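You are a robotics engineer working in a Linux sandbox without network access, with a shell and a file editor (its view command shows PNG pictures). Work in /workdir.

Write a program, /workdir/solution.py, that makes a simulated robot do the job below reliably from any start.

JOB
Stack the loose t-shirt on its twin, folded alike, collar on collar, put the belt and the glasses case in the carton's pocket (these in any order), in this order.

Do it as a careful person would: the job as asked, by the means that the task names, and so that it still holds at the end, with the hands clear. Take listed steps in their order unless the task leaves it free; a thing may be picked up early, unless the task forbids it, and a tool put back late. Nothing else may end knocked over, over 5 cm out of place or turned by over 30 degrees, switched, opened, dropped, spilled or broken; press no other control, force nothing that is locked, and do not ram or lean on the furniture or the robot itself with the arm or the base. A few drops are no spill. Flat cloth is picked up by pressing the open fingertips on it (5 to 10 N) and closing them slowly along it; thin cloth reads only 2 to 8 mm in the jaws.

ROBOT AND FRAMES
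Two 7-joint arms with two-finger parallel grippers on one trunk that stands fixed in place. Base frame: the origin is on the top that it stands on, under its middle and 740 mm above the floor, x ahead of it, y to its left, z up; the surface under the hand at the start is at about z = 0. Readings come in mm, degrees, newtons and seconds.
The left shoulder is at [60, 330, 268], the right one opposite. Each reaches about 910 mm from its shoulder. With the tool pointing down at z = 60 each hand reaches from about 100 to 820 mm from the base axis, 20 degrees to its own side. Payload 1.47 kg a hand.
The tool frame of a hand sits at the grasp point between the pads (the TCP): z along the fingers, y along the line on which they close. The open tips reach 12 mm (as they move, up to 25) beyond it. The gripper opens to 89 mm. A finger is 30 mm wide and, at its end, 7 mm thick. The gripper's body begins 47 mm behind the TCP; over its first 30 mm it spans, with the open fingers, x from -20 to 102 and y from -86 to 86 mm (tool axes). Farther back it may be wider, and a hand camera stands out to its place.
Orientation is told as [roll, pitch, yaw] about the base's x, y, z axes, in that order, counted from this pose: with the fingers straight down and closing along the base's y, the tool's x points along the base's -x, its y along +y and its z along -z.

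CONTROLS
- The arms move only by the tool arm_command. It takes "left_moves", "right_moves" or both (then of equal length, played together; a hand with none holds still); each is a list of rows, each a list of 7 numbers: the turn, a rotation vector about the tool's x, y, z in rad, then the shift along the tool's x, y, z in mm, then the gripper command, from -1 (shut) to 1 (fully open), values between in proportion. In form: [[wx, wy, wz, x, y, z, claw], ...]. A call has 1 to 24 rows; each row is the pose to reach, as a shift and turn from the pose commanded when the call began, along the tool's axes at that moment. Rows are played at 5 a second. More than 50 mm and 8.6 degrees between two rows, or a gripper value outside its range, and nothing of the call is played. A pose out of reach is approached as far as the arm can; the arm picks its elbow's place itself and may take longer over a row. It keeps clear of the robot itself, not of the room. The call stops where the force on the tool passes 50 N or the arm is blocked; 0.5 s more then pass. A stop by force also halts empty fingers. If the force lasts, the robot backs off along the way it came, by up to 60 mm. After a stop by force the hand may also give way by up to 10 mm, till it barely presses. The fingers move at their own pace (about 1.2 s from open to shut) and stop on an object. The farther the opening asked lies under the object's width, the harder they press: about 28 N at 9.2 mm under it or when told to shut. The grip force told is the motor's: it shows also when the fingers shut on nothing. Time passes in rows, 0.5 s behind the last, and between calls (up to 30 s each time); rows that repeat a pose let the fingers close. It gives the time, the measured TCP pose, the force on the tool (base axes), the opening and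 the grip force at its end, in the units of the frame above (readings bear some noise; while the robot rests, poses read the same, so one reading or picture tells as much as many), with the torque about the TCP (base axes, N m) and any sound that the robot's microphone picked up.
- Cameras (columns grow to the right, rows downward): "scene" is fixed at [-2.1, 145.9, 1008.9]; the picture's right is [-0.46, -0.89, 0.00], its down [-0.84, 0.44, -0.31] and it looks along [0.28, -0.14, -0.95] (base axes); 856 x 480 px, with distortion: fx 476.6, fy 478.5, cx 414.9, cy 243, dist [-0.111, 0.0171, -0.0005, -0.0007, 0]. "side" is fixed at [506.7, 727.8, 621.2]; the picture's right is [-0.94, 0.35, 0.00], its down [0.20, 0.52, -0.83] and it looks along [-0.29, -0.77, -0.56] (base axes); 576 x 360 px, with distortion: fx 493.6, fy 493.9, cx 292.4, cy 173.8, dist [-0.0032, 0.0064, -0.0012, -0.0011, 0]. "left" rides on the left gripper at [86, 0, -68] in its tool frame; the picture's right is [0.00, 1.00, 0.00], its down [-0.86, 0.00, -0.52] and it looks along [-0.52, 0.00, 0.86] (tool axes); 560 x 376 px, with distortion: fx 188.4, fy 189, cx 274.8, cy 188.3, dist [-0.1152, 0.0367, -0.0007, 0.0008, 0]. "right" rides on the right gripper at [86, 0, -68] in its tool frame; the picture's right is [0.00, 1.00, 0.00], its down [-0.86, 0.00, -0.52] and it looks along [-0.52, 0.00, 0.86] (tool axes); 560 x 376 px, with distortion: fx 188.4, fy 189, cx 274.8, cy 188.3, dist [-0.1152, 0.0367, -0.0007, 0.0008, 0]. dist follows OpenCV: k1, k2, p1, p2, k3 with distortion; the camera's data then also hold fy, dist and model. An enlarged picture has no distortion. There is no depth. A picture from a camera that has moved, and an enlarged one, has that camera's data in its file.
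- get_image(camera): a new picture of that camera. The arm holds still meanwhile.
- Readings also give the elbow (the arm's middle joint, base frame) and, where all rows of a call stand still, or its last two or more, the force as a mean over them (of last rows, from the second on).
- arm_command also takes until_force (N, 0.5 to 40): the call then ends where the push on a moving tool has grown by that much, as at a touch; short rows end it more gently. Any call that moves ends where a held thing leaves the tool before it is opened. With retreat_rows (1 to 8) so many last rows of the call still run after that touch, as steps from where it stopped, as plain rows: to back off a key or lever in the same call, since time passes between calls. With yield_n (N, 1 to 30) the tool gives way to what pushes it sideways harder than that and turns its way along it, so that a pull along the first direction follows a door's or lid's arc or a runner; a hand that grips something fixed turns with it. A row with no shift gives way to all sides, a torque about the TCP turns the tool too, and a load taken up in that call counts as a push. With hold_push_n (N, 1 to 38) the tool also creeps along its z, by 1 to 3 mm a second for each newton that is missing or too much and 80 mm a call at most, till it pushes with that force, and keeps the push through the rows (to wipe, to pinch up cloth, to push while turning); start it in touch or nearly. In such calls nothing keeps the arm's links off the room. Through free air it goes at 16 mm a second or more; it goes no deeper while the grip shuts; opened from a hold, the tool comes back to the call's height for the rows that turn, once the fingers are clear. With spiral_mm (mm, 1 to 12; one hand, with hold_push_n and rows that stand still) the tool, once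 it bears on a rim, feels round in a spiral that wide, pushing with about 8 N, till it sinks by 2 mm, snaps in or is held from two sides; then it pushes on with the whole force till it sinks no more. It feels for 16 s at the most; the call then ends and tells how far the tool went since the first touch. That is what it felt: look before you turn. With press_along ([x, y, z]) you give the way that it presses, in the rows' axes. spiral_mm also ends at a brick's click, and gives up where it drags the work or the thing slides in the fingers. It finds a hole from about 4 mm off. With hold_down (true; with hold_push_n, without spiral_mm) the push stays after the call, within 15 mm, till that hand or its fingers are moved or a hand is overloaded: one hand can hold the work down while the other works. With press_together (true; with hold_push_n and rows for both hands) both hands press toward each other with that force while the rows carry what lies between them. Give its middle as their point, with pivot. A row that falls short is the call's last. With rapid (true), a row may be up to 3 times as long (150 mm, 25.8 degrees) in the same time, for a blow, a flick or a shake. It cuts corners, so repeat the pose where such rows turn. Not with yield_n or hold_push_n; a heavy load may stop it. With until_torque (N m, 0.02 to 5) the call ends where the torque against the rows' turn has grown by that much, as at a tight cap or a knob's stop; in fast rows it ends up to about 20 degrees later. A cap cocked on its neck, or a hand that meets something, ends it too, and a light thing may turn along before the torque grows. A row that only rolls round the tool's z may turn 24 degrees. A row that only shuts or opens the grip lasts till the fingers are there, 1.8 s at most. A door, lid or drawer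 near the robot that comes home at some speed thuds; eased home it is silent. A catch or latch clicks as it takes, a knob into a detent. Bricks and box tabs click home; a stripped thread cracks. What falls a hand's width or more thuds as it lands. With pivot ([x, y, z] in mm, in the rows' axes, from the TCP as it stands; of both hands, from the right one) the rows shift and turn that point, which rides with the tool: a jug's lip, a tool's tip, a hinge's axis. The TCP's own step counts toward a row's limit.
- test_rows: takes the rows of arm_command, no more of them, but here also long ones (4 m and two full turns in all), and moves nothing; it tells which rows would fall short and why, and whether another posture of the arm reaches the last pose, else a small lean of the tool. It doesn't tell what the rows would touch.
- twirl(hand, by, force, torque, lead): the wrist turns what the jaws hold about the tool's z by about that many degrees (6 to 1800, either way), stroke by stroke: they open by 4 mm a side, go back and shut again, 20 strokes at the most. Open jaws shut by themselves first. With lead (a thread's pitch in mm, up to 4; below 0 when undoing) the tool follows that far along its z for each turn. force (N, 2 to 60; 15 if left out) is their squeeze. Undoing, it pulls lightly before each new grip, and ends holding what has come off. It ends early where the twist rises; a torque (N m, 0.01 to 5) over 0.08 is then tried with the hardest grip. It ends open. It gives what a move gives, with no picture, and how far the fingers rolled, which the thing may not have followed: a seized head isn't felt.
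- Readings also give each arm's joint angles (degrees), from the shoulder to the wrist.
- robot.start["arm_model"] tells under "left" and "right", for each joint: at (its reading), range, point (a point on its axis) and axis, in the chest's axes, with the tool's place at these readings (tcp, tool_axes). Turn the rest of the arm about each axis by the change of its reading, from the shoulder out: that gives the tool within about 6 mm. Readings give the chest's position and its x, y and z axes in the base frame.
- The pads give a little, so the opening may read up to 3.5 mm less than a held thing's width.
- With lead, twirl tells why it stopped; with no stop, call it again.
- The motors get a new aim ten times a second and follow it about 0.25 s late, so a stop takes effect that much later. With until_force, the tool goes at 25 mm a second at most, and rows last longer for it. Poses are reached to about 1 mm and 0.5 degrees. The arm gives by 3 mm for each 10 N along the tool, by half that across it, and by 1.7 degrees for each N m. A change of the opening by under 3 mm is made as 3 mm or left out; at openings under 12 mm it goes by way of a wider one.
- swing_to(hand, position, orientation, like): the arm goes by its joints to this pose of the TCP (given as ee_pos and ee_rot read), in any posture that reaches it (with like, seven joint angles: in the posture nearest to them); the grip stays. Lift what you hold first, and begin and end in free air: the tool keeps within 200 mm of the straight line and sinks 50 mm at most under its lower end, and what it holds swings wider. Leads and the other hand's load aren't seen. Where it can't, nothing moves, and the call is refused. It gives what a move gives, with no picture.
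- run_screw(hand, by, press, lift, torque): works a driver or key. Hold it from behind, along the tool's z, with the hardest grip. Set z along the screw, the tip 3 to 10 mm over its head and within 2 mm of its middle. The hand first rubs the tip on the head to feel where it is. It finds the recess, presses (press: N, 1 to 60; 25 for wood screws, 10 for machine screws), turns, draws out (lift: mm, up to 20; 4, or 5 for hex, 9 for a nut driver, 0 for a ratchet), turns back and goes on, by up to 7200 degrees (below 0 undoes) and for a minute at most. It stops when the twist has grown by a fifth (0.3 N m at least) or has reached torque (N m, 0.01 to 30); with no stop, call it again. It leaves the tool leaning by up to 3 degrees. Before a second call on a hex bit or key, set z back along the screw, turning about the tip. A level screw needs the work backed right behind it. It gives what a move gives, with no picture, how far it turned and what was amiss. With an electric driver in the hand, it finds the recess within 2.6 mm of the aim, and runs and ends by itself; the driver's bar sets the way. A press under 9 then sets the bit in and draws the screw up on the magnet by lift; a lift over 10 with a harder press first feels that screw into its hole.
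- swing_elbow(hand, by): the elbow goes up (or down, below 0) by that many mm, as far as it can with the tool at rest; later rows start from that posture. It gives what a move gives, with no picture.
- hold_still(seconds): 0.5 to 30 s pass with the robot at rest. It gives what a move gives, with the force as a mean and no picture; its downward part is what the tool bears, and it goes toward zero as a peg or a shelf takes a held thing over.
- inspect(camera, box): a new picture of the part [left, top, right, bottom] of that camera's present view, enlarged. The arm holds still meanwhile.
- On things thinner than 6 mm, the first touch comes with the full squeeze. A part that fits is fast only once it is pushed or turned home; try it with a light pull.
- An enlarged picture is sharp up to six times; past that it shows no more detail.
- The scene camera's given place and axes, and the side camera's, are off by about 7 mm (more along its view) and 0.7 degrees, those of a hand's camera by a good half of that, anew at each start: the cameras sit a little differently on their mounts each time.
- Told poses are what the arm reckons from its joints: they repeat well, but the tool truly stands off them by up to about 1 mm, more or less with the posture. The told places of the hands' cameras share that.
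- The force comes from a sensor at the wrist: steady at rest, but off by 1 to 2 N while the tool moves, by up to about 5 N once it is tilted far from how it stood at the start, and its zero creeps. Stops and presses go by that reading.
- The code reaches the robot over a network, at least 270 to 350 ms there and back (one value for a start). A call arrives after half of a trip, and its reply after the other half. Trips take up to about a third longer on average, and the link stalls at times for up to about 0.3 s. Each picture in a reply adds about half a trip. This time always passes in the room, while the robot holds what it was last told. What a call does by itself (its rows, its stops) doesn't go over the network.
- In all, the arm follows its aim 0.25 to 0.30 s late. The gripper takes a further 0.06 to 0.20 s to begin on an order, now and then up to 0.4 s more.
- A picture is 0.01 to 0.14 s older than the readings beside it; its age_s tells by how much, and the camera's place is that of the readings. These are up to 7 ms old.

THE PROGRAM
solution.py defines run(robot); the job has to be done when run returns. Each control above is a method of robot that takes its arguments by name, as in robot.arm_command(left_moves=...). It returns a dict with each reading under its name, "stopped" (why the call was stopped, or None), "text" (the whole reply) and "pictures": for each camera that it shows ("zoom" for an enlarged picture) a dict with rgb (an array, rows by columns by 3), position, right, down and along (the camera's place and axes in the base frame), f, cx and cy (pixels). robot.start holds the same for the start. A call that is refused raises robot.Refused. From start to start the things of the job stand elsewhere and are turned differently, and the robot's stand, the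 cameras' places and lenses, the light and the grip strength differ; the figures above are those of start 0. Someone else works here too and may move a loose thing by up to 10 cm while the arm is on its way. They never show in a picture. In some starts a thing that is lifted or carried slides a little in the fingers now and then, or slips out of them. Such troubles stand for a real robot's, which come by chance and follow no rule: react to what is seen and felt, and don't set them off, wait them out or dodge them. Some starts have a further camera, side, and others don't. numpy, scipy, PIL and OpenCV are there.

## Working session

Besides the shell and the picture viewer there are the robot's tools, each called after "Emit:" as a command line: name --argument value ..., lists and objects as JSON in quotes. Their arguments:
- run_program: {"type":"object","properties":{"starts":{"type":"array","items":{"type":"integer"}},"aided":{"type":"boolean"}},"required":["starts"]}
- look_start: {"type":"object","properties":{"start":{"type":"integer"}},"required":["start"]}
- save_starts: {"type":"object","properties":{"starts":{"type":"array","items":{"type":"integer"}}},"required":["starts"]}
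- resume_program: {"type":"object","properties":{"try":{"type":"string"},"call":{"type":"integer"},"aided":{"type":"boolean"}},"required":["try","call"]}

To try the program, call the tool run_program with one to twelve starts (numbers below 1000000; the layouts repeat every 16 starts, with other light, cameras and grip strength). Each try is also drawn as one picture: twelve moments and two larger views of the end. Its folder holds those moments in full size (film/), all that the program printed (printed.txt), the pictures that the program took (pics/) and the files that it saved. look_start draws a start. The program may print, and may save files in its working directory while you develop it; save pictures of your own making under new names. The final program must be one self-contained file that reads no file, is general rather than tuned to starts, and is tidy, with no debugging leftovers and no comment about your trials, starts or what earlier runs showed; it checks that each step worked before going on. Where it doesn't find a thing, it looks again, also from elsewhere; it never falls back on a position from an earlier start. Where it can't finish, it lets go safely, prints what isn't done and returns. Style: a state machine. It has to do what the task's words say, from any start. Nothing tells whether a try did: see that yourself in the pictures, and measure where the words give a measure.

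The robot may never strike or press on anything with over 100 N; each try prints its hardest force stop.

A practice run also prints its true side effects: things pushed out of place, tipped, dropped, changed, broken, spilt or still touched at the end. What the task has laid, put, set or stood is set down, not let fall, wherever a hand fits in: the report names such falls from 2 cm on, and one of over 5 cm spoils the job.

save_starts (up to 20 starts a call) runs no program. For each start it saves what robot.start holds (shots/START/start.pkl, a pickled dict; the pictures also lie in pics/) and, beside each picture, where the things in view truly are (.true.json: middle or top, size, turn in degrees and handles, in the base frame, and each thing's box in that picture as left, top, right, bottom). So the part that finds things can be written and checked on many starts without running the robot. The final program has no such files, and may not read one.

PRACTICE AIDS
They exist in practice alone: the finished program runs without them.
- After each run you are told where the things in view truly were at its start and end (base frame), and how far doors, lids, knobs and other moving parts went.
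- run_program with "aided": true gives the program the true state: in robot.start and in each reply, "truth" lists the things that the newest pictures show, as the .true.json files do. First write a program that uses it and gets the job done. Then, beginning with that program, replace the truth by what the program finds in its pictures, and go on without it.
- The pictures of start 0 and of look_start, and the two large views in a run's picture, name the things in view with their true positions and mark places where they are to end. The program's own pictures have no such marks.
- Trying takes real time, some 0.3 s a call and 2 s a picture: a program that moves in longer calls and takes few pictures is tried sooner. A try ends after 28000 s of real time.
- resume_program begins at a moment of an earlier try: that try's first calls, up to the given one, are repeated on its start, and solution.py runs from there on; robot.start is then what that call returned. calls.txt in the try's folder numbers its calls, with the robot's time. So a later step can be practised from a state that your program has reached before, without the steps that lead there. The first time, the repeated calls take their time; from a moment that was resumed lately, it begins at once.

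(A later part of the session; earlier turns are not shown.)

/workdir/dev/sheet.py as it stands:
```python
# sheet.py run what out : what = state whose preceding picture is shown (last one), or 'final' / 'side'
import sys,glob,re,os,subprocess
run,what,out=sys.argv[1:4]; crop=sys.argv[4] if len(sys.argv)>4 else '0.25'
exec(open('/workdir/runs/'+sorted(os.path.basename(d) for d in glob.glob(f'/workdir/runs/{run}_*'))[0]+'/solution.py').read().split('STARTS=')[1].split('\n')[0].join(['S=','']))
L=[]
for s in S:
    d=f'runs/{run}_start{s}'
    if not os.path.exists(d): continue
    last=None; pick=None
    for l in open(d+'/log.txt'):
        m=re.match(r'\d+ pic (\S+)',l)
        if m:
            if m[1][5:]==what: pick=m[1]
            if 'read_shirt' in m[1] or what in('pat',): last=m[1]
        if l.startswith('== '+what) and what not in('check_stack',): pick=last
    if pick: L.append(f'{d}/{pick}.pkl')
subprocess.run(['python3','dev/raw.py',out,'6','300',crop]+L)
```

```bash
cd /workdir; head -125 runs/027_start296/log.txt | cut -c1-260; ls runs/027_start296 runs/027_start296/film
```

```text
{}
== survey
1 swing t=4 r[380,-470,325] F[0,0,0] o88.8 j[-22,-25,-1,125,0,80,-23]
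2 swing t=6 l[434,330,392] F[0,0,0] o88.8 j[0,-31,0,124,0,73,0]
3 pic p003_survey []
4 arm_c t=8 l[434,330,392] F[0,0,0] o88.8 j[0,-31,0,123,0,73,0]
5 pic p005_survey []
== calibrate
6 arm_c t=12 l[424,454,392] F[0,0,0] o88.8 j[-24,-20,11,112,-11,85,77]
7 pic p007_calibrate []
8 arm_c t=18 l[429,591,392] F[0,-1,1] o88.8 j[-20,5,-24,84,13,102,-132]
9 pic p009_calibrate []
10 arm_c t=22 l[356,529,392] F[0,0,0] o88.8 j[-28,-33,-8,124,4,77,-36]
11 pic p011_calibrate []
== find_room
12 arm_c t=26 l[384,126,392] F[0,0,0] o88.8 j[-22,-40,39,119,21,79,12]
13 pic p013_find_room []
14 arm_c t=28 l[431,96,381] F[0,1,1] o88.8 j[-26,-40,47,122,22,64,14]
15 pic p015_find_room []
room 740.0 -146.0 365.0 109.5 -1 15 bias [1.7, 3.6, -6.5] [-4.8, 44.1] [220.4, 181.9]
== read_shirt
16 arm_c t=30 l[414,210,392] F[0,0,0] o88.8 j[-24,-39,31,122,18,77,1]
17 pic p017_read_shirt []
shirt x [615.5, 214.5] 5.0 L 206.9 W 183.8 A 28518.5 False False [[76, 86], [91, 91], [91, 65]]
== spread
cuffs 150 [450.6, 275.4] [606.9, 145.7]
18 arm_c t=35 l[380,455,256] F[-1,-1,0] o88.8 j[-23,-26,1,137,0,69,-67] r[557,95,225] F[0,0,0] o88.8 j[25,42,28,61,-19,81,-40]
19 arm_c t=37 r[607,142,35] F[0,0,1] o35.5 j[23,63,27,60,-18,54,-45]
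20 push t=42 r[608,146,31] F[-1,0,7] o6.7 j[24,64,27,58,-18,54,-45]
21 arm_c t=44 r[587,55,50] F[0,0,0] o6.3 j[20,50,24,77,-21,57,-43]
22 arm_c t=46 l[450,274,35] F[0,0,0] o35.5 j[-11,8,19,145,-6,27,-32]
23 push t=52 l[453,274,27] F[-1,-1,7] o3.3 j[-11,10,18,144,-7,26,-32]
24 arm_c t=55 l[560,317,367] F[0,-1,0] o3.3 j[-11,5,13,88,-1,87,-88] r[560,-99,364] F[0,1,0] o6.3 j[3,18,28,74,-8,90,-60]
25 arm_c t=59 l[305,314,40] F[0,-1,0] o3.3 j[-7,-20,14,174,12,26,-94] r[305,-96,38] F[0,0,1] o6.3 j[8,-1,36,156,2,25,-48]
26 arm_c t=61 l[304,314,40] F[0,0,0] o30.0 j[-7,-20,14,174,12,26,-94] r[305,-96,38] F[0,0,0] o29.6 j[8,-1,36,156,2,25,-48]
27 arm_c t=64 l[306,314,189] F[0,0,0] o30.0 j[-7,-46,10,161,8,66,-94] r[305,-96,188] F[0,0,0] o29.6 j[11,-27,31,146,16,58,-59]
== read_shirt
28 arm_c t=67 l[354,109,393] F[0,0,0] o88.1 j[-30,-51,42,120,30,86,7] r[380,-471,325] F[0,0,1] o29.6 j[-28,-25,4,125,2,80,-25]
29 pic p029_read_shirt []
shirt x [560.0, 83.0] 0.0 L 277.0 W 384.0 A 84974.0 False True [[111, 128], [138, 186], [231, 201]]
== flatten
30 arm_c t=72 l[506,172,197] F[0,0,0] o88.4 j[-27,4,48,119,-3,58,-78] r[464,-86,196] F[0,0,0] o29.6 j[1,3,30,120,-2,58,-48]
31 arm_c t=74 l[546,173,36] F[0,0,0] o30.0 j[-18,31,38,118,-28,40,-62] r[504,-85,34] F[0,0,0] o29.6 j[5,26,24,120,-17,37,-40]
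32 push t=90 l[548,172,27] F[0,0,6] o5.2 j[-17,32,36,118,-30,39,-61] r[506,-84,28] F[-1,0,7] o3.0 j[6,28,23,119,-18,36,-39]
33 arm_c t=93 l[358,242,485] F[-1,0,0] o0.0 j[-28,-29,27,96,13,109,-100] r[309,-15,485] F[0,0,0] o2.2 j[8,-9,37,81,6,106,-33] stopped in row 14 (left hand): the held thing left the tool; the commanded pose is now the measured one
TROUBLE Trouble('a move ended early (stopped in row 14 (left hand): the held thing left the tool; the commanded pose is now the measured one)')
== recover
34 arm_c t=95 l[358,242,485] F[-1,0,0] o40.0 j[-28,-28,27,96,13,109,-100]
35 arm_c t=97 l[357,242,545] F[-1,0,0] o40.0 j[-28,-20,29,78,11,119,-96]
36 swing t=99 l[379,439,325] F[0,0,0] o40.0 j[-18,-28,0,127,0,80,-19]
37 arm_c t=104 r[560,109,56] F[0,0,0] o3.0 j[23,54,29,71,-26,62,-25]
38 arm_c t=106 r[560,110,34] F[0,0,1] o3.0 j[23,56,28,71,-27,59,-25]
39 arm_c t=109 r[560,110,32] F[0,0,0] o39.6 j[23,56,28,72,-27,59,-25]
40 arm_c t=111 r[559,110,92] F[0,0,0] o39.6 j[23,51,30,70,-25,65,-26]
41 arm_c t=113 r[559,109,194] F[0,0,0] o39.6 j[23,47,33,60,-23,79,-27]
42 swing t=116 r[380,-469,325] F[0,0,0] o39.6 j[-22,-25,-1,125,0,80,-23]
== read_shirt
43 arm_c t=119 l[357,94,393] F[0,0,0] o87.7 j[-8,-37,36,119,15,78,23]
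44 pic p044_read_shirt []
shirt x [562.0, 98.5] 0.0 L 315.0 W 197.0 A 43080.5 False False [[56, 11], [73, 98], [-5, 218]]
== spread
cuffs 44 [548.6, 117.4] [274.2, -109.9]
45 arm_c t=124 l[380,297,255] F[0,0,0] o87.7 j[-2,-30,6,140,3,70,-43] r[225,-160,225] F[0,0,0] o39.6 j[21,-52,20,155,16,76,-60]
46 arm_c t=127 r[274,-110,34] F[0,1,0] o36.6 j[13,-7,35,162,9,24,-51]
47 push t=132 r[277,-109,27] F[2,1,7] o3.0 j[12,-4,36,162,7,21,-50]
48 arm_c t=133 r[254,-200,52] F[0,2,0] o3.0 j[16,-26,24,174,19,34,-69]
49 arm_c t=136 l[549,117,34] F[0,0,0] o35.9 j[9,29,15,113,-12,39,-13]
50 push t=142 l[549,116,24] F[-1,-1,7] o0.0 j[9,30,15,113,-12,38,-13]
51 arm_c t=145 l[549,117,24] F[-1,0,1] o35.9 j[9,30,15,113,-12,38,-13]
52 arm_c t=146 l[548,117,52] F[0,0,0] o35.9 j[9,27,16,114,-11,41,-14]
53 arm_c t=148 l[549,117,37] F[0,0,0] o44.0 j[9,29,15,114,-12,39,-13]
54 push t=151 l[549,116,25] F[0,-1,1] o19.2 j[9,30,15,113,-12,38,-13] stopped in row 8 (left hand): the held thing left the tool; the commanded pose is now the measured one
55 arm_c t=152 l[550,115,25] F[0,-1,0] o44.4 j[10,30,15,113,-12,38,-13]
56 arm_c t=154 l[549,116,54] F[0,-1,0] o44.4 j[9,27,16,113,-11,42,-14]
57 arm_c t=155 l[549,116,55] F[0,-1,0] o36.3 j[9,27,16,113,-11,42,-14]
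58 arm_c t=156 l[549,116,86] F[0,0,0] o36.3 j[8,23,17,112,-9,46,-15]
59 arm_c t=158 l[549,117,34] F[0,-1,0] o52.5 j[9,29,15,113,-12,39,-13]
60 push t=161 l[549,115,25] F[-1,0,2] o25.9 j[10,30,15,113,-12,38,-13] stopped in row 8 (left hand): the held thing left the tool; the commanded pose is now the measured one
61 arm_c t=163 l[550,115,25] F[0,0,0] o52.2 j[9,30,15,113,-12,38,-13]
62 arm_c t=164 l[550,115,56] F[-1,-1,0] o52.5 j[9,27,16,113,-11,42,-14]
63 arm_c t=166 l[550,115,55] F[0,0,0] o36.3 j[9,27,16,113,-11,42,-14]
64 arm_c t=168 l[550,116,86] F[0,0,0] o36.3 j[8,23,17,112,-9,45,-15]
TROUBLE Trouble('the fingers caught no cloth')
== recover
65 arm_c t=169 l[549,115,195] F[-1,0,0] o35.9 j[7,14,18,106,-5,61,-18]
66 swing t=172 l[381,439,325] F[0,0,0] o35.9 j[-18,-27,0,127,0,80,-18]
67 arm_c t=173 r[255,-200,35] F[0,0,0] o3.0 j[15,-21,25,174,19,28,-68]
68 arm_c t=175 r[254,-199,35] F[0,1,0] o39.6 j[15,-21,25,174,19,28,-69]
69 arm_c t=176 r[254,-200,95] F[0,0,0] o40.0 j[17,-38,21,172,18,47,-69]
70 arm_c t=178 r[254,-200,195] F[0,0,0] o40.0 j[15,-50,17,160,13,71,-69]
71 swing t=180 r[381,-469,325] F[0,0,0] o40.0 j[-22,-25,-1,126,0,80,-23]
== read_shirt
72 arm_c t=184 l[295,62,392] F[0,0,0] o88.1 j[-8,-46,40,120,21,84,26]
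73 pic p073_read_shirt []
shirt x [527.0, 12.0] 0.0 L 327.0 W 282.0 A 48006.0 False False [[89, -16], [123, 88], [-2, 221]]
== spread
cuffs 50 [512.6, 62.2] [253.2, -193.8]
74 arm_c t=189 l[380,242,255] F[0,-1,0] o88.1 j[-2,-29,15,139,8,70,-37] r[209,-241,225] F[0,0,0] o40.0 j[14,-50,13,154,8,90,-64]
75 arm_c t=191 r[254,-192,35] F[0,0,0] o35.9 j[13,-20,30,173,15,29,-55]
76 push t=200 r[256,-192,28] F[1,1,7] o5.5 j[12,-17,31,173,14,26,-55]
77 arm_c t=202 r[238,-282,52] F[0,1,0] o3.3 j[4,-28,14,174,9,46,-76]
78 arm_c t=205 l[512,61,34] F[0,0,0] o36.3 j[9,29,22,115,-17,39,-3]
79 push t=211 l[513,61,24] F[-1,-1,7] o0.0 j[10,30,22,115,-18,38,-2]
80 arm_c t=213 l[513,61,24] F[-1,-1,0] o35.9 j[10,30,22,115,-18,38,-2]
81 arm_c t=215 l[512,62,50] F[0,0,-1] o35.9 j[9,27,23,115,-16,41,-4]
82 arm_c t=216 l[512,61,36] F[-1,0,-1] o44.0 j[9,29,22,115,-17,39,-3]
83 push t=220 l[514,61,25] F[-1,0,2] o21.5 j[10,30,22,115,-17,38,-2] stopped in row 8 (left hand): the held thing left the tool; the commanded pose is now the measured one
84 arm_c t=222 l[514,61,25] F[-1,0,-1] o43.7 j[10,30,22,115,-17,38,-2]
85 arm_c t=223 l[514,61,55] F[0,0,-1] o43.7 j[9,27,23,114,-15,42,-4]
86 arm_c t=225 l[514,61,54] F[-1,0,0] o35.5 j[9,27,23,114,-15,42,-4]
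87 arm_c t=226 l[514,62,86] F[0,0,0] o35.5 j[8,23,24,114,-13,45,-6]
88 arm_c t=228 l[513,62,34] F[0,0,0] o52.5 j[10,29,22,115,-16,39,-3]
89 push t=230 l[514,61,24] F[-1,0,0] o42.9 j[10,31,21,114,-17,38,-2] stopped in row 6 (left hand): the held thing left the tool; the commanded pose is now the measured one
90 arm_c t=232 l[514,61,24] F[-1,0,0] o51.4 j[10,31,21,115,-17,38,-2]
91 arm_c t=233 l[514,61,54] F[0,-1,-1] o51.4 j[9,27,23,115,-15,42,-4]
92 arm_c t=235 l[514,61,54] F[-1,-1,-1] o35.5 j[9,27,23,114,-15,42,-4]
93 arm_c t=236 l[514,61,84] F[0,0,0] o35.5 j[8,24,24,114,-13,45,-5]
TROUBLE Trouble('the fingers caught no cloth')
== recover
94 arm_c t=238 l[514,61,195] F[0,0,0] o35.5 j[7,14,26,107,-7,61,-9]
95 swing t=240 l[381,439,325] F[0,0,0] o35.5 j[-17,-27,-1,127,0,80,-18]
96 arm_c t=242 r[239,-282,34] F[0,1,1] o3.7 j[4,-23,14,175,9,41,-75]
97 arm_c t=243 r[239,-282,34] F[-1,1,1] o40.3 j[4,-23,14,175,9,41,-75]
98 arm_c t=244 r[238,-282,95] F[0,0,0] o40.3 j[5,-39,12,171,8,59,-76]
99 arm_c t=246 r[238,-282,194] F[0,0,0] o40.3 j[4,-49,9,159,6,82,-76]
runs/027_start296:
calls.txt
film
film.png
log.txt
p003_survey.pkl
p005_survey.pkl
p007_calibrate.pkl
p009_calibrate.pkl
p011_calibrate.pkl
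p013_find_room.pkl
p015_find_room.pkl
p017_read_shirt.pkl
p029_read_shirt.pkl
p044_read_shirt.pkl
p073_read_shirt.pkl
p102_read_shirt.pkl
p133_read_shirt.pkl
p161_read_shirt.pkl
pics
printed.txt
solution.py

runs/027_start296/film:
00_0s.png
01_18s.png
02_52s.png
03_74s.png
04_111s.png
05_136s.png
06_172s.png
07_211s.png
08_264s.png
09_311s.png
10_391s.png
11_456s.png
```

View /workdir/runs/027_start296/film.png

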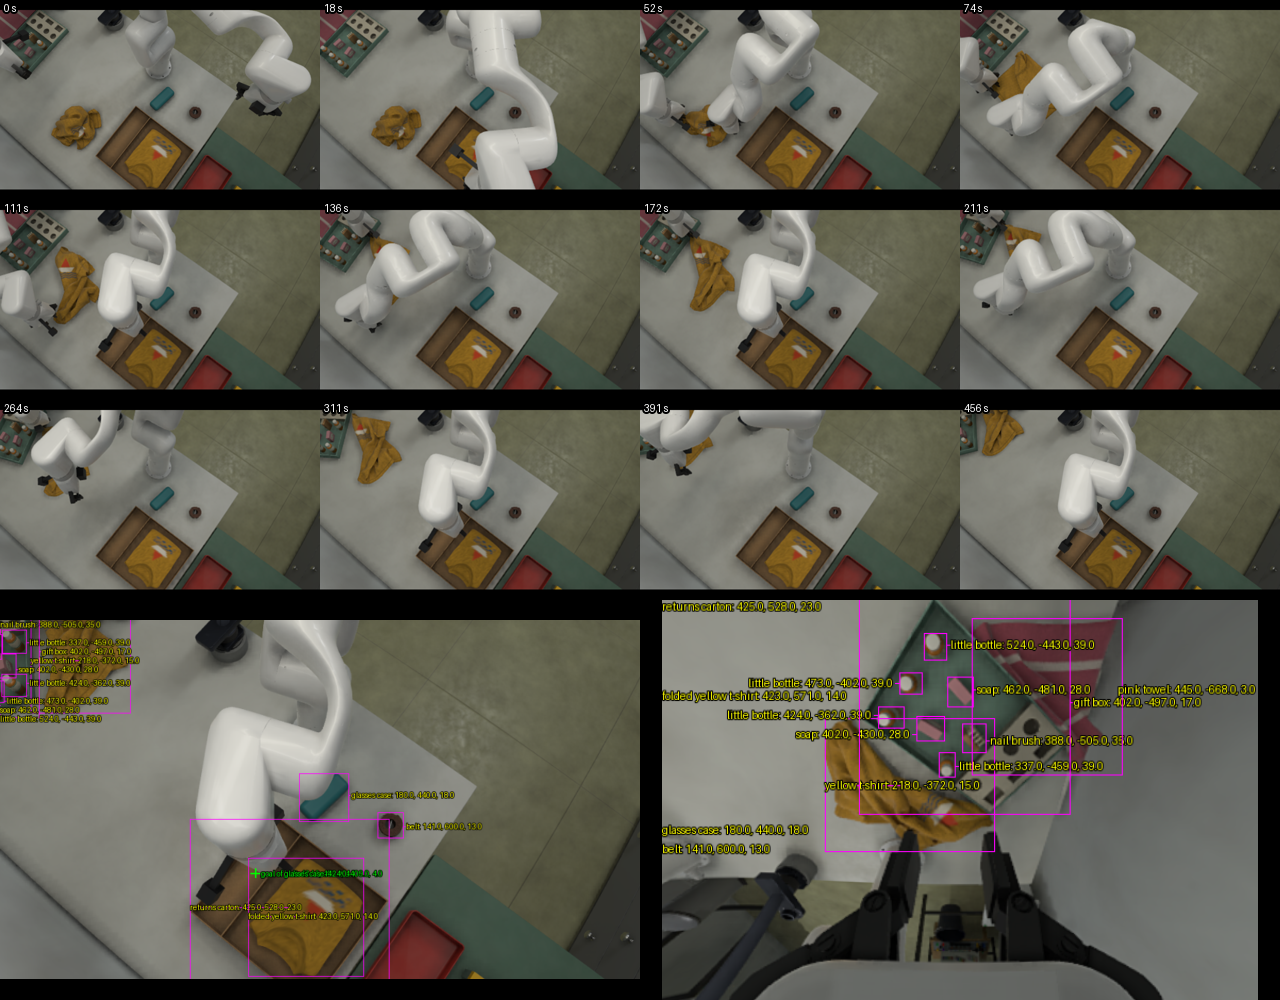

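```bash
cd /workdir; cat dev/see.py; cat dev/raw.py; cat dev/dbg2.py
```

```text
class Frame:
    """A place and a heading on the table; local coordinates are (ahead, to the left)."""

    def __init__(self, origin, angle):
        self.origin, self.angle = np.array(origin[:2], float), float(angle)
        self.ahead, self.left = heading(angle), heading(angle + 90)

    def point(self, ahead, left):
        return self.origin + ahead * self.ahead + left * self.left

    def local(self, points):
        return (np.asarray(points)[..., :2] - self.origin) @ np.stack([self.ahead, self.left], -1)


class Box(Frame):
    """The smallest rectangle round some points, headed as near to the given angle as it can be."""

    def __init__(self, points, angle=0):
        tilt = cv2.minAreaRect(np.asarray(points, np.float32))[2]
        super().__init__((0, 0), angle + wrap(tilt - angle, 90))
        local = self.local(points)
        self.origin = self.point(*(local.min(0) + local.max(0)) / 2)
        self.size = np.ptp(local, axis=0)
        self.outline = points

    def gap(self, points):
        """How far points lie outside of the rectangle; below 0 inside."""
        over = np.abs(self.local(points)) - self.size / 2
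        return np.linalg.norm(np.maximum(over, 0), axis=-1) + np.minimum(over.max(-1), 0)


def area(outline):
    return cv2.contourArea(outline.astype(np.float32))


def disc(size):
    return cv2.getStructuringElement(cv2.MORPH_ELLIPSE, (size, size))


def table_colour(rgb):
    rgb = cv2.GaussianBlur(rgb.astype(np.float32), (0, 0), 1).reshape(-1, 3)
    pale = rgb[(np.ptp(rgb, axis=1) < 0.3 * rgb.max(1)) & (rgb.max(1) < 250)]
    return np.median(pale[pale.sum(1) >= np.median(pale.sum(1))], axis=0)


class Plan:
    """A picture redrawn as the level plane at height z seen from above, a pixel to the millimetre."""

    def __init__(self, camera, white, middle, half, z):
        rows, columns = (np.arange(-h, h + 1) + int(m) for m, h in zip(middle, half))
        self.xy = np.stack(np.meshgrid(rows, columns, indexing="ij"), -1).astype(float)
        points = np.insert(self.xy.reshape(-1, 2), 2, z, axis=1)
        pixels = project(camera, points).astype(np.float32).reshape(self.xy.shape)
        self.seen = ((pixels > 1) & (pixels < np.array(camera["rgb"].shape[1::-1]) - 2)).all(-1)
        rgb = cv2.remap(camera["rgb"], pixels, None, cv2.INTER_LINEAR).astype(np.float32)
        r, g, b = np.moveaxis(cv2.GaussianBlur(rgb, (0, 0), 1) / white, -1, 0)
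        self.light = (r + g + b) / 3
        red, yellow = (r - g) / (r + g + 0.02), (g - b) / (g + b + 0.02)
        self.shirt = (yellow > 0.3) & (red > 0) & (red < 0.3)
        self.card = (red > 0.06) & (red < 0.2) & (yellow > 0.8 * red) & (yellow < 0.3)
        self.sail = (red > 0.32) & (self.light > 0.25)
        self.teal = (red < -0.15) & (yellow < 0.01) & (yellow > 0.35 * red)
        self.leather = (red > 0.06) & (red < 0.25) & (yellow > 0.1 * red) & (yellow < 0.75 * red)
        self.coloured = (np.hypot(red, yellow) > 0.06) & (self.light > 0.15)

    def outlines(self, mask, least, join=1, trim=3):
        """Outlines of the mask's patches, largest first, with gaps joined and narrow spurs trimmed."""
        mask = cv2.morphologyEx(mask.astype(np.uint8), cv2.MORPH_CLOSE, disc(join))
        cv2.drawContours(mask, cv2.findContours(mask, cv2.RETR_EXTERNAL, cv2.CHAIN_APPROX_NONE)[0], -1, 1, -1)
        mask = cv2.morphologyEx(mask, cv2.MORPH_OPEN, disc(trim))
        found = [self.xy[c[:, 0, 1], c[:, 0, 0]]
                 for c in cv2.findContours(mask, cv2.RETR_EXTERNAL, cv2.CHAIN_APPROX_NONE)[0]]
        return sorted((c for c in found if area(c) > least), key=area, reverse=True)

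    def pixels(self, points):
        index = np.round(points - self.xy[0, 0]).astype(int)
        return tuple(np.clip(index, 0, np.array(self.seen.shape) - 1).T)

    def whole(self, outline):
        inner = cv2.erode(self.seen.astype(np.uint8), disc(9), borderValue=0)
        return bool(inner[self.pixels(outline)].all())

    def within(self, outline):
        corners = np.round(outline - self.xy[0, 0]).astype(np.int32)[:, ::-1]
        return cv2.fillPoly(np.zeros(self.seen.shape, np.uint8), [corners], 1) > 0


def find_carton(plan):
    """Cloth may hang over the carton, and small things may stand against it."""
    for outline in plan.outlines(plan.card | plan.shirt, 60000, join=5, trim=61):
        card = plan.card & (cv2.dilate(plan.within(outline).astype(np.uint8), disc(5)) > 0)
        parts = plan.outlines(card, 1500, trim=9)
        if parts:
            box = Box(np.vstack(parts))
            if np.abs(box.size - CARTON).max() < 30 and plan.whole(box.outline):
                return box


def find_wall(plan):
    """The wall behind the table meets it in a dark line."""
    light = np.percentile(plan.light, 70, axis=1).astype(np.float32)[:, None]
    dip = cv2.morphologyEx(light, cv2.MORPH_BLACKHAT, np.ones((61, 1), np.uint8))
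    return plan.xy[np.argmax(dip), 0, 0] - 10 if dip.max() > 0.04 else plan.xy[-1, 0, 0]


def find_case(plan):
    for outline in plan.outlines(plan.teal, 2500, join=7, trim=9):
        box = Box(outline)
        if box.size[1] > box.size[0]:
            box = Box(outline, box.angle + 90)
        if 100 < box.size[0] < 170 and 30 < box.size[1] < 85:
            return box


def find_belt(plan):
    for outline in plan.outlines(plan.leather, 1200, join=13, trim=21):
        box = Box(outline)
        if box.size.min() > 38 and box.size.max() < 90:
            return box
# raw.py out cols width crop files.pkl
import pickle,cv2,sys,numpy as np
a=sys.argv; cols=int(a[2]); W=int(a[3]); cr=float(a[4]); ims=[]
for f in a[5:]:
    im=pickle.load(open(f,'rb'))['rgb'][...,::-1] if f.endswith('pkl') else cv2.imread(f)
    h,w=im.shape[:2]; im=im[:,int(w*cr):w-int(w*cr)]; im=np.clip(im*(150/np.percentile(im,80)),0,255).astype(np.uint8)
    k=W/im.shape[1]; im=cv2.resize(im,None,fx=k,fy=k,interpolation=cv2.INTER_AREA)[:,:W]; im=np.pad(im,((0,0),(0,W-im.shape[1]),(0,0)))
    cv2.putText(im,f.replace('runs/','').replace('start','')[:-4],(3,12),0,.45,(0,255,0),1); ims.append(im)
H=max(i.shape[0] for i in ims); ims=[np.pad(i,((0,H-i.shape[0]),(0,0),(0,0))) for i in ims]
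while len(ims)%cols: ims.append(ims[0]*0)
cv2.imwrite(a[1],np.vstack([np.hstack(ims[i:i+cols]) for i in range(0,len(ims),cols)]))

import time, pickle, os, sys
def LOG(*a):
    with open('log.txt','a') as f: print(*[np.round(x,1).tolist() if isinstance(x,(np.ndarray,np.floating,float)) else x for x in a],file=f)
def startno(): return int(os.getcwd().split('start')[-1].split('_')[0])
class Spy:
    def __init__(s,robot):
        s.r=robot; s.start=robot.start; s.Refused=robot.Refused; s.n=0; s.last=robot.start; s.tag=''; s.job=None
    def __getattr__(s,name):
        def call(**kw):
            t0=time.time(); r=getattr(s.r,name)(**kw); s.n+=1
            if name in('get_image','inspect'):
                p=dict(next(iter(r['pictures'].values()))); p['truth']=r.get('truth'); p['cam']=kw['camera']; E=s.job.eyes[kw['camera']]; p['white']=E.white; p['bias']=E.bias.copy(); p['yaw']=s.job.arms.state[kw['camera']][3]
                fr=sys._getframe(); names=[]
                while fr: names.append(fr.f_code.co_name); fr=fr.f_back
                st=names[names.index('run')-1]
                f='p%03d_%s'%(s.n,s.tag or st); s.tag=''; pickle.dump(p,open(f+'.pkl','wb'))
                want=[np.array(t[k]).astype(int).tolist() for t in r.get('truth') or [] if 'neck' in t and st in('read_shirt','check_stack') for k in('own_corners','neck','corners','top_z')]
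                want+=[(t['name'][:4],t['centre'],t['yaw'],t['tilt']) for t in r.get('truth') or [] if t['name'] in ('belt','glasses case') and st in('find_thing','grasp','stow','check_pocket')]
                LOG(s.n,'pic',f,str(want).replace(', ',',').replace('.0',''))
            elif name=='test_rows': LOG(s.n,name,r['text'][:300])
            else:
                s.last=r
                hs=[h for h in HANDS if h+'_moves' in kw or kw.get('hand')==h]
                extra=[l[:200] for l in r['text'].split('\n') if not l.startswith(('left_','right_','chest','time')) and 'joints allow' not in l]
                LOG(s.n,'push' if 'hold_push_n' in kw else name[:5],'t=%.0f'%r['time_s'],*[f"{h[0]}{np.round(r[h+'_ee_pos']).astype(int).tolist()} F{np.round(r[h+'_contact_force']).astype(int).tolist()} o{r[h+'_opening']} j{np.round(r[h+'_joint angles']).astype(int).tolist()}".replace(', ',',') for h in hs],*extra)
            return r
        return call
def SNAP(job,h,tag):
    if tag in SNAPS: job.robot.tag=tag; job.robot.inspect(camera=h,box=[150,130,410,330])
def side_view(job,tag):
    c=job.twin().origin
    job.eye.go(c+(20,-260),yaw=90,lean=-15,height=230); job.robot.tag=tag; job.eye.close(c,(150,130),40)
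class Stop(BaseException): pass
TUNE={}
def AFTER(job):
    side_view(job,'side1')
    if TUNE.get('stop'): raise Stop
SNAPS='g'
def run(robot):
    try:
        TUNE.update(VARIANT(startno())); LOG(TUNE)
        spy=Spy(robot); spy.job=J=Job(spy)
        if TUNE.get('things'):
            def skip(): J.stacked=J.laid=J.neat=True; return J.find_thing
            J.read_shirt=skip
        if TUNE.get('hook'): TUNE['hook'](J)
        J.run()
    except Stop: pass
    except Exception as e:
        import traceback; LOG(traceback.format_exc()); print('EXC',repr(e))
```

```bash
cd /workdir; python3 dev/raw.py /tmp/a.png 3 520 0 runs/027_start296/p017_read_shirt.pkl runs/027_start296/p029_read_shirt.pkl runs/027_start296/p044_read_shirt.pkl; python3 dev/sheet.py 027 check_stack /tmp/b.png 0.15; python3 dev/sheet.py 027 side1 /tmp/c.png; cat runs/027_start296/printed.txt
```

```text
flatten: a move ended early (stopped in row 14 (left hand): the held thing left the tool; the commanded pose is now the measured one)
spread: the fingers caught no cloth
spread: the fingers caught no cloth
spread: the fingers caught no cloth
spread: the fingers caught no cloth
spread: the fingers caught no cloth
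Not done: the t-shirt is not stacked neatly on its twin.
Not done: the glasses case is not in the pocket.
Not done: the belt is not in the pocket.
```

View /tmp/a.png

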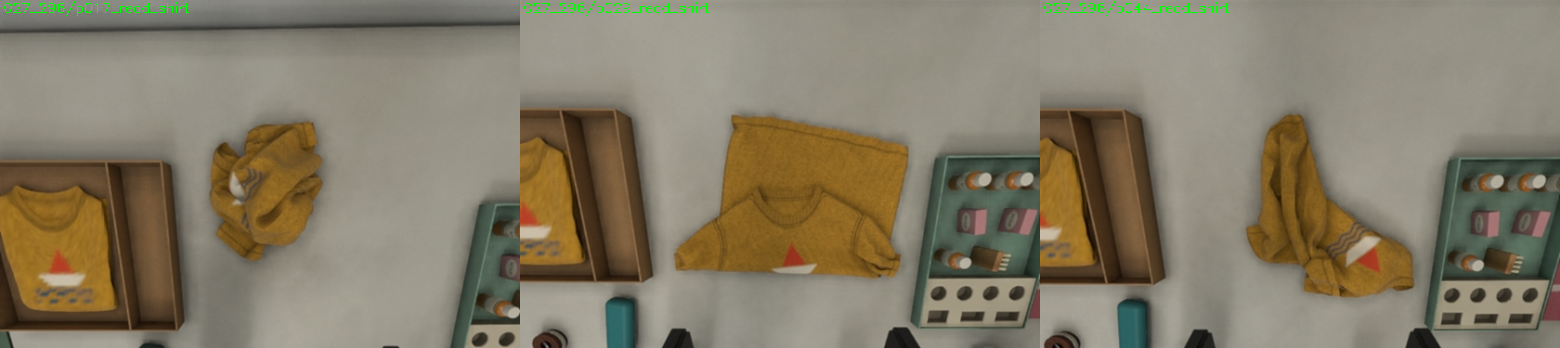

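View /tmp/b.png

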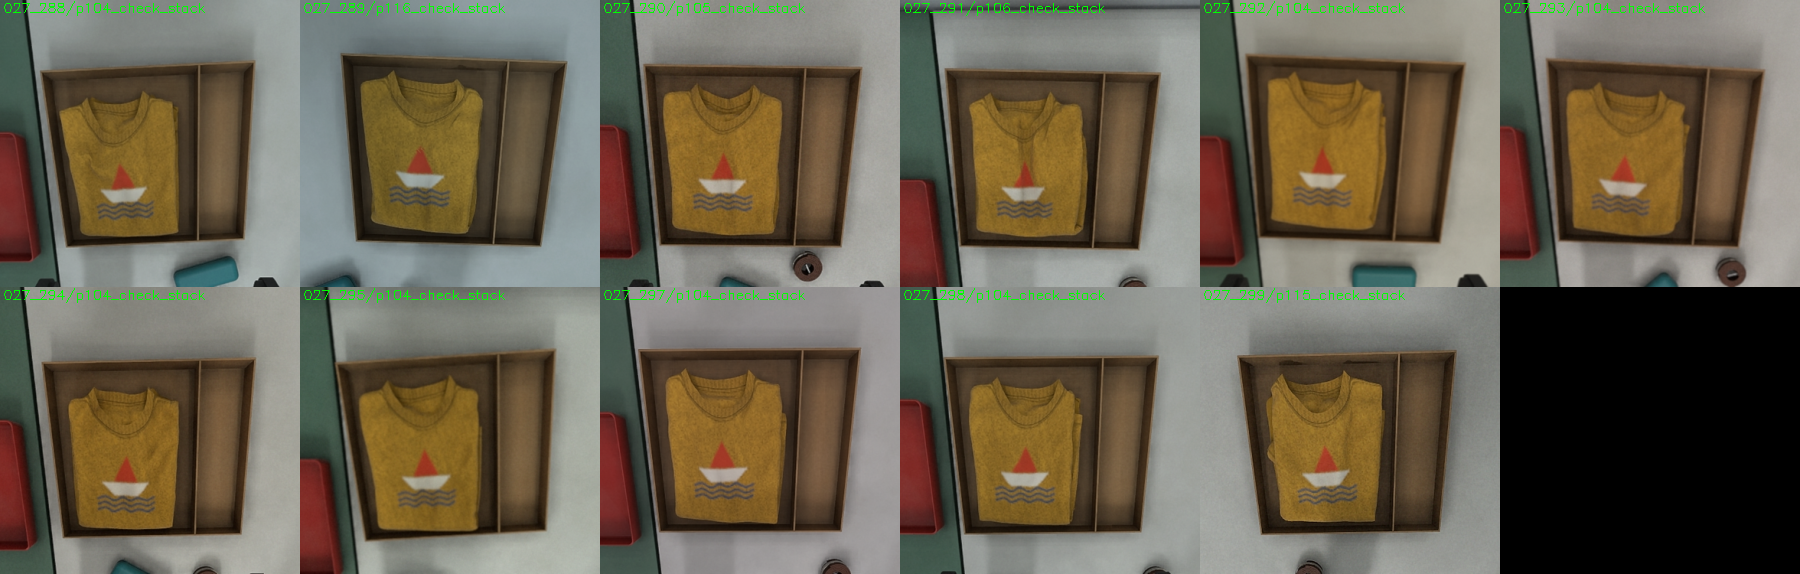

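View /tmp/c.png

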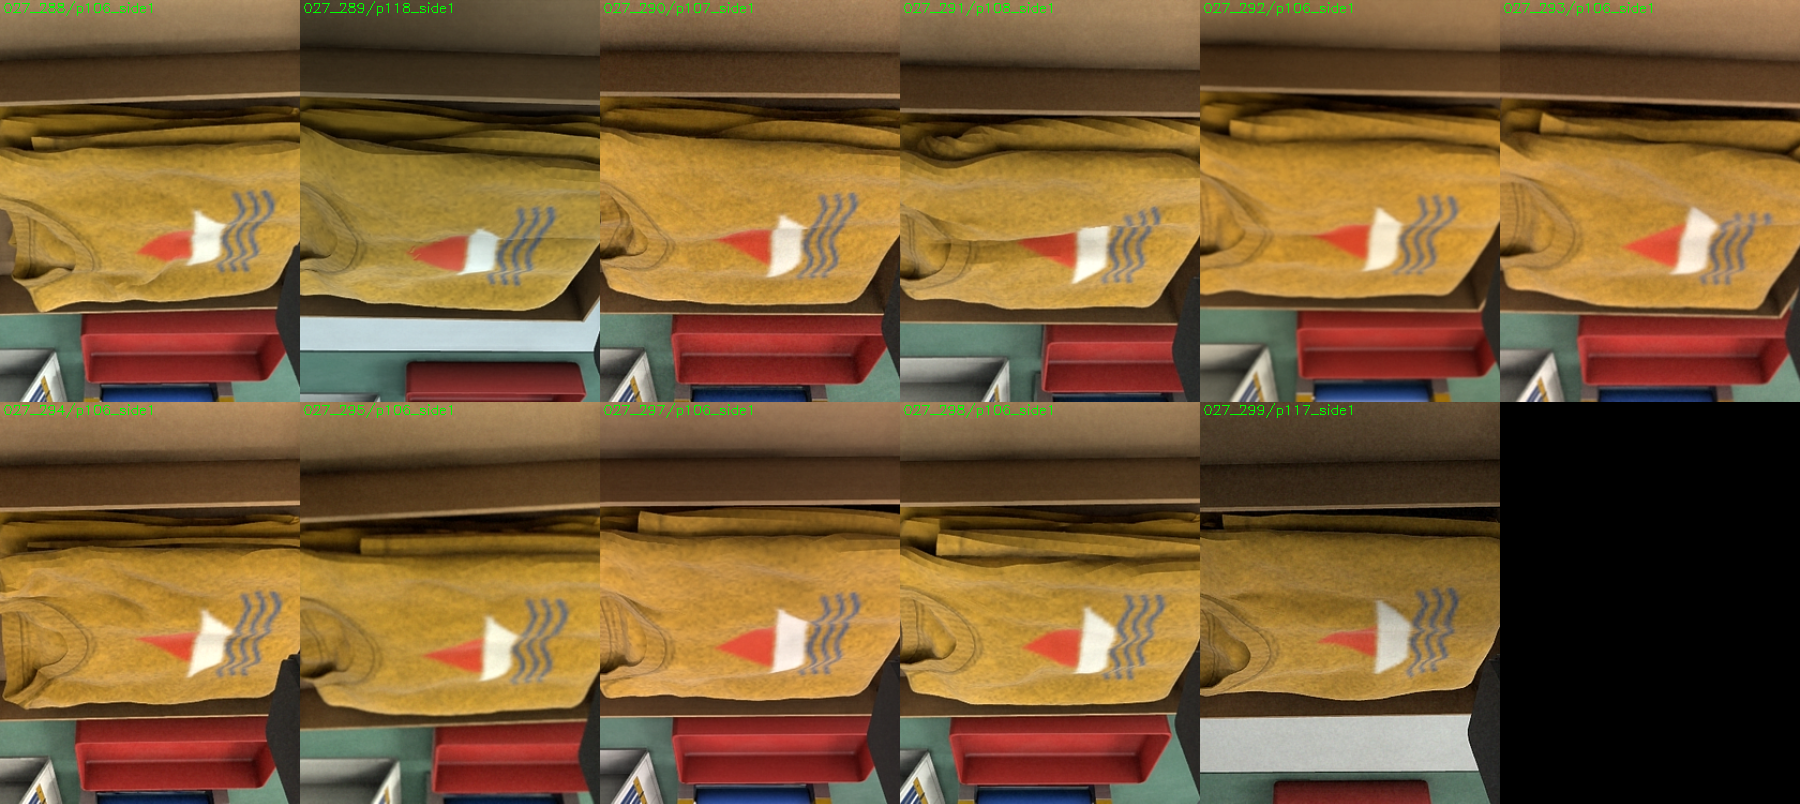

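```bash
cd /workdir; grep -H landing runs/027_*/log.txt | grep -v == | grep -v pic | cut -c5-80; python3 dev/sheet.py 027 check_landing /tmp/b.png; for d in runs/02[1-47]_*; do awk -v d=$d '/== flatten/{f=1} f&&/push/{n=$0; getline; a=$0; getline; b=$0; print d, n "|" a "|" b; exit}' $d/log.txt | grep -o 'runs/[0-9a-z_]*\| o[0-9.]*' | tr '\n' ' '; echo; done
```

```text
/027_start288/log.txt:landing [0.6, 8.5]
/027_start289/log.txt:landing [4.2, 8.0]
/027_start290/log.txt:landing [2.3, 7.0]
/027_start291/log.txt:landing [0.8, 10.2]
/027_start292/log.txt:landing [3.1, 9.6]
/027_start293/log.txt:landing [0.3, 1.7]
/027_start294/log.txt:landing [2.2, 5.4]
/027_start295/log.txt:landing [3.7, 6.9]
/027_start297/log.txt:landing [1.8, 7.4]
/027_start298/log.txt:landing [-1.2, 3.6]
/027_start299/log.txt:landing [4.1, 10.3]
runs/021_start224  o3.6  o3.3  o3.6  o3.3  o3.6  o3.3 
runs/021_start225  o4.1  o3.6  o4.1  o3.6  o4.1  o3.6 
runs/021_start226  o6.0  o3.9  o3.9  o3.9  o3.9  o3.9 
runs/021_start227  o4.8  o5.2  o4.4  o3.2  o4.4  o3.2 
runs/021_start228  o5.1  o3.9  o3.1  o3.9  o3.1  o3.9 
runs/021_start229  o4.0  o4.0  o4.0  o4.0  o4.0  o4.0 
runs/021_start230  o4.4  o4.1  o2.4  o3.7  o2.4  o3.7 
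runs/021_start231  o7.2  o6.5  o3.6  o5.0  o3.6  o5.0 
runs/021_start232  o3.6  o2.9  o3.6  o2.9  o3.6  o2.9 
runs/021_start233  o6.7  o7.6  o3.6  o4.0  o3.6  o4.0 
runs/021_start234  o4.5  o4.0  o4.0  o4.0  o4.0  o4.0 
runs/021_start235  o3.9  o3.9  o3.9  o3.6  o3.9  o3.6 
runs/022_start236  o4.4  o5.2  o4.0  o3.2  o4.0  o3.2 
runs/022_start237  o6.5  o4.3  o2.9  o2.9  o2.9  o2.9 
runs/022_start240  o4.0  o4.0  o4.0  o4.0  o4.0  o4.0 
runs/022_start241  o3.6  o4.8  o2.4  o2.8  o2.4  o2.8 
runs/022_start242  o3.6  o4.3  o3.6  o3.6  o3.6  o3.6 
runs/022_start243  o4.3  o4.9  o4.1  o4.3  o4.1  o4.1 
runs/022_start244  o6.8  o5.6  o3.7  o5.3  o3.7  o5.3 
runs/022_start245  o4.0  o4.3  o4.0  o4.0  o4.0  o4.0 
runs/022_start246  o5.9  o3.7  o4.4  o3.3  o4.4  o3.3 
runs/022_start247  o4.0  o5.1  o4.0  o3.2  o4.0  o3.2 
runs/022_start248  o3.6  o3.6  o3.1  o3.6  o3.1  o3.6 
runs/022_start251  o3.6  o5.1  o3.6  o4.5  o3.6  o4.5 
runs/023_start256  o4.0  o6.4  o4.0  o4.8  o4.0  o4.4 
runs/023_start257  o4.4  o3.1  o4.1  o3.1  o4.1  o3.1 
runs/023_start258  o4.0  o4.0  o3.6  o2.5  o3.6  o2.5 
runs/023_start259  o6.7  o6.7  o5.1  o2.9  o5.1  o2.9 
runs/023_start260  o5.0  o5.0  o4.3  o4.3  o4.3  o4.3 
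runs/023_start261  o5.1  o5.7  o2.7  o5.1  o2.7  o5.1 
runs/023_start262  o6.0  o4.0  o4.8  o3.6  o4.8  o3.6 
runs/023_start263  o6.8  o2.4  o5.4  o2.4  o5.4  o2.4 
runs/023_start264  o2.6  o4.0  o2.3  o4.0  o2.3  o4.0 
runs/023_start265  o4.8  o6.0  o2.8  o4.8  o2.8  o4.8 
runs/023_start266  o7.7  o7.2  o4.0  o4.0  o4.0  o4.0 
runs/023_start267  o3.6  o6.4  o3.6  o5.6  o3.2  o5.6 
runs/024_start272  o3.5  o5.1  o3.5  o5.1  o3.5  o5.1 
runs/024_start273  o3.5  o5.2  o3.5  o5.2  o3.5  o5.2 
runs/024_start274  o3.5  o4.9  o3.5  o3.5  o3.5  o3.5 
runs/024_start275  o3.5  o4.5  o3.5  o4.0  o3.5  o4.0 
runs/024_start276  o4.0  o3.7  o4.0  o3.7  o4.0  o3.7 
runs/024_start277  o3.9  o4.8  o3.9  o4.4  o3.9  o4.4 
runs/024_start278  o6.4  o3.2  o3.2  o3.2  o3.2  o3.2 
runs/024_start279  o6.4  o6.4  o3.2  o5.6  o3.2  o5.6 
runs/024_start280  o3.6  o4.3  o3.6  o4.0  o3.6  o4.0 
runs/024_start284  o6.5  o6.5  o5.3  o4.9  o5.3  o4.9 
runs/024_start285  o5.9  o4.9  o2.3  o2.9  o2.3  o2.9 
runs/024_start286  o4.4  o4.4  o4.0  o3.6  o4.0  o3.6 
runs/027_start288  o6.1  o4.2  o3.0  o3.4  o3.0  o3.4 
runs/027_start289  o6.5  o6.5  o3.2  o3.5  o3.2  o3.5 
runs/027_start290  o4.8  o4.0  o4.4  o3.3  o4.4  o3.3 
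runs/027_start291  o7.2  o6.7  o4.0  o5.1  o4.0  o5.1 
runs/027_start292  o7.0  o6.7  o4.1  o4.1  o4.1  o4.1 
runs/027_start293  o5.9  o5.6  o4.9  o5.2  o4.9  o5.2 
runs/027_start294  o5.2  o4.8  o2.8  o4.0  o2.8  o4.0 
runs/027_start295  o7.1  o2.7  o3.2  o2.7  o3.2  o2.7 
runs/027_start296  o5.2  o3.0  o0.0  o2.2  o  o 
runs/027_start297  o4.0  o4.4  o4.0  o4.4  o4.0  o4.4 
runs/027_start298  o6.4  o6.4  o5.6  o3.9  o5.6  o3.6 
runs/027_start299  o5.6  o6.4  o3.2  o2.8  o3.2  o2.8 
```

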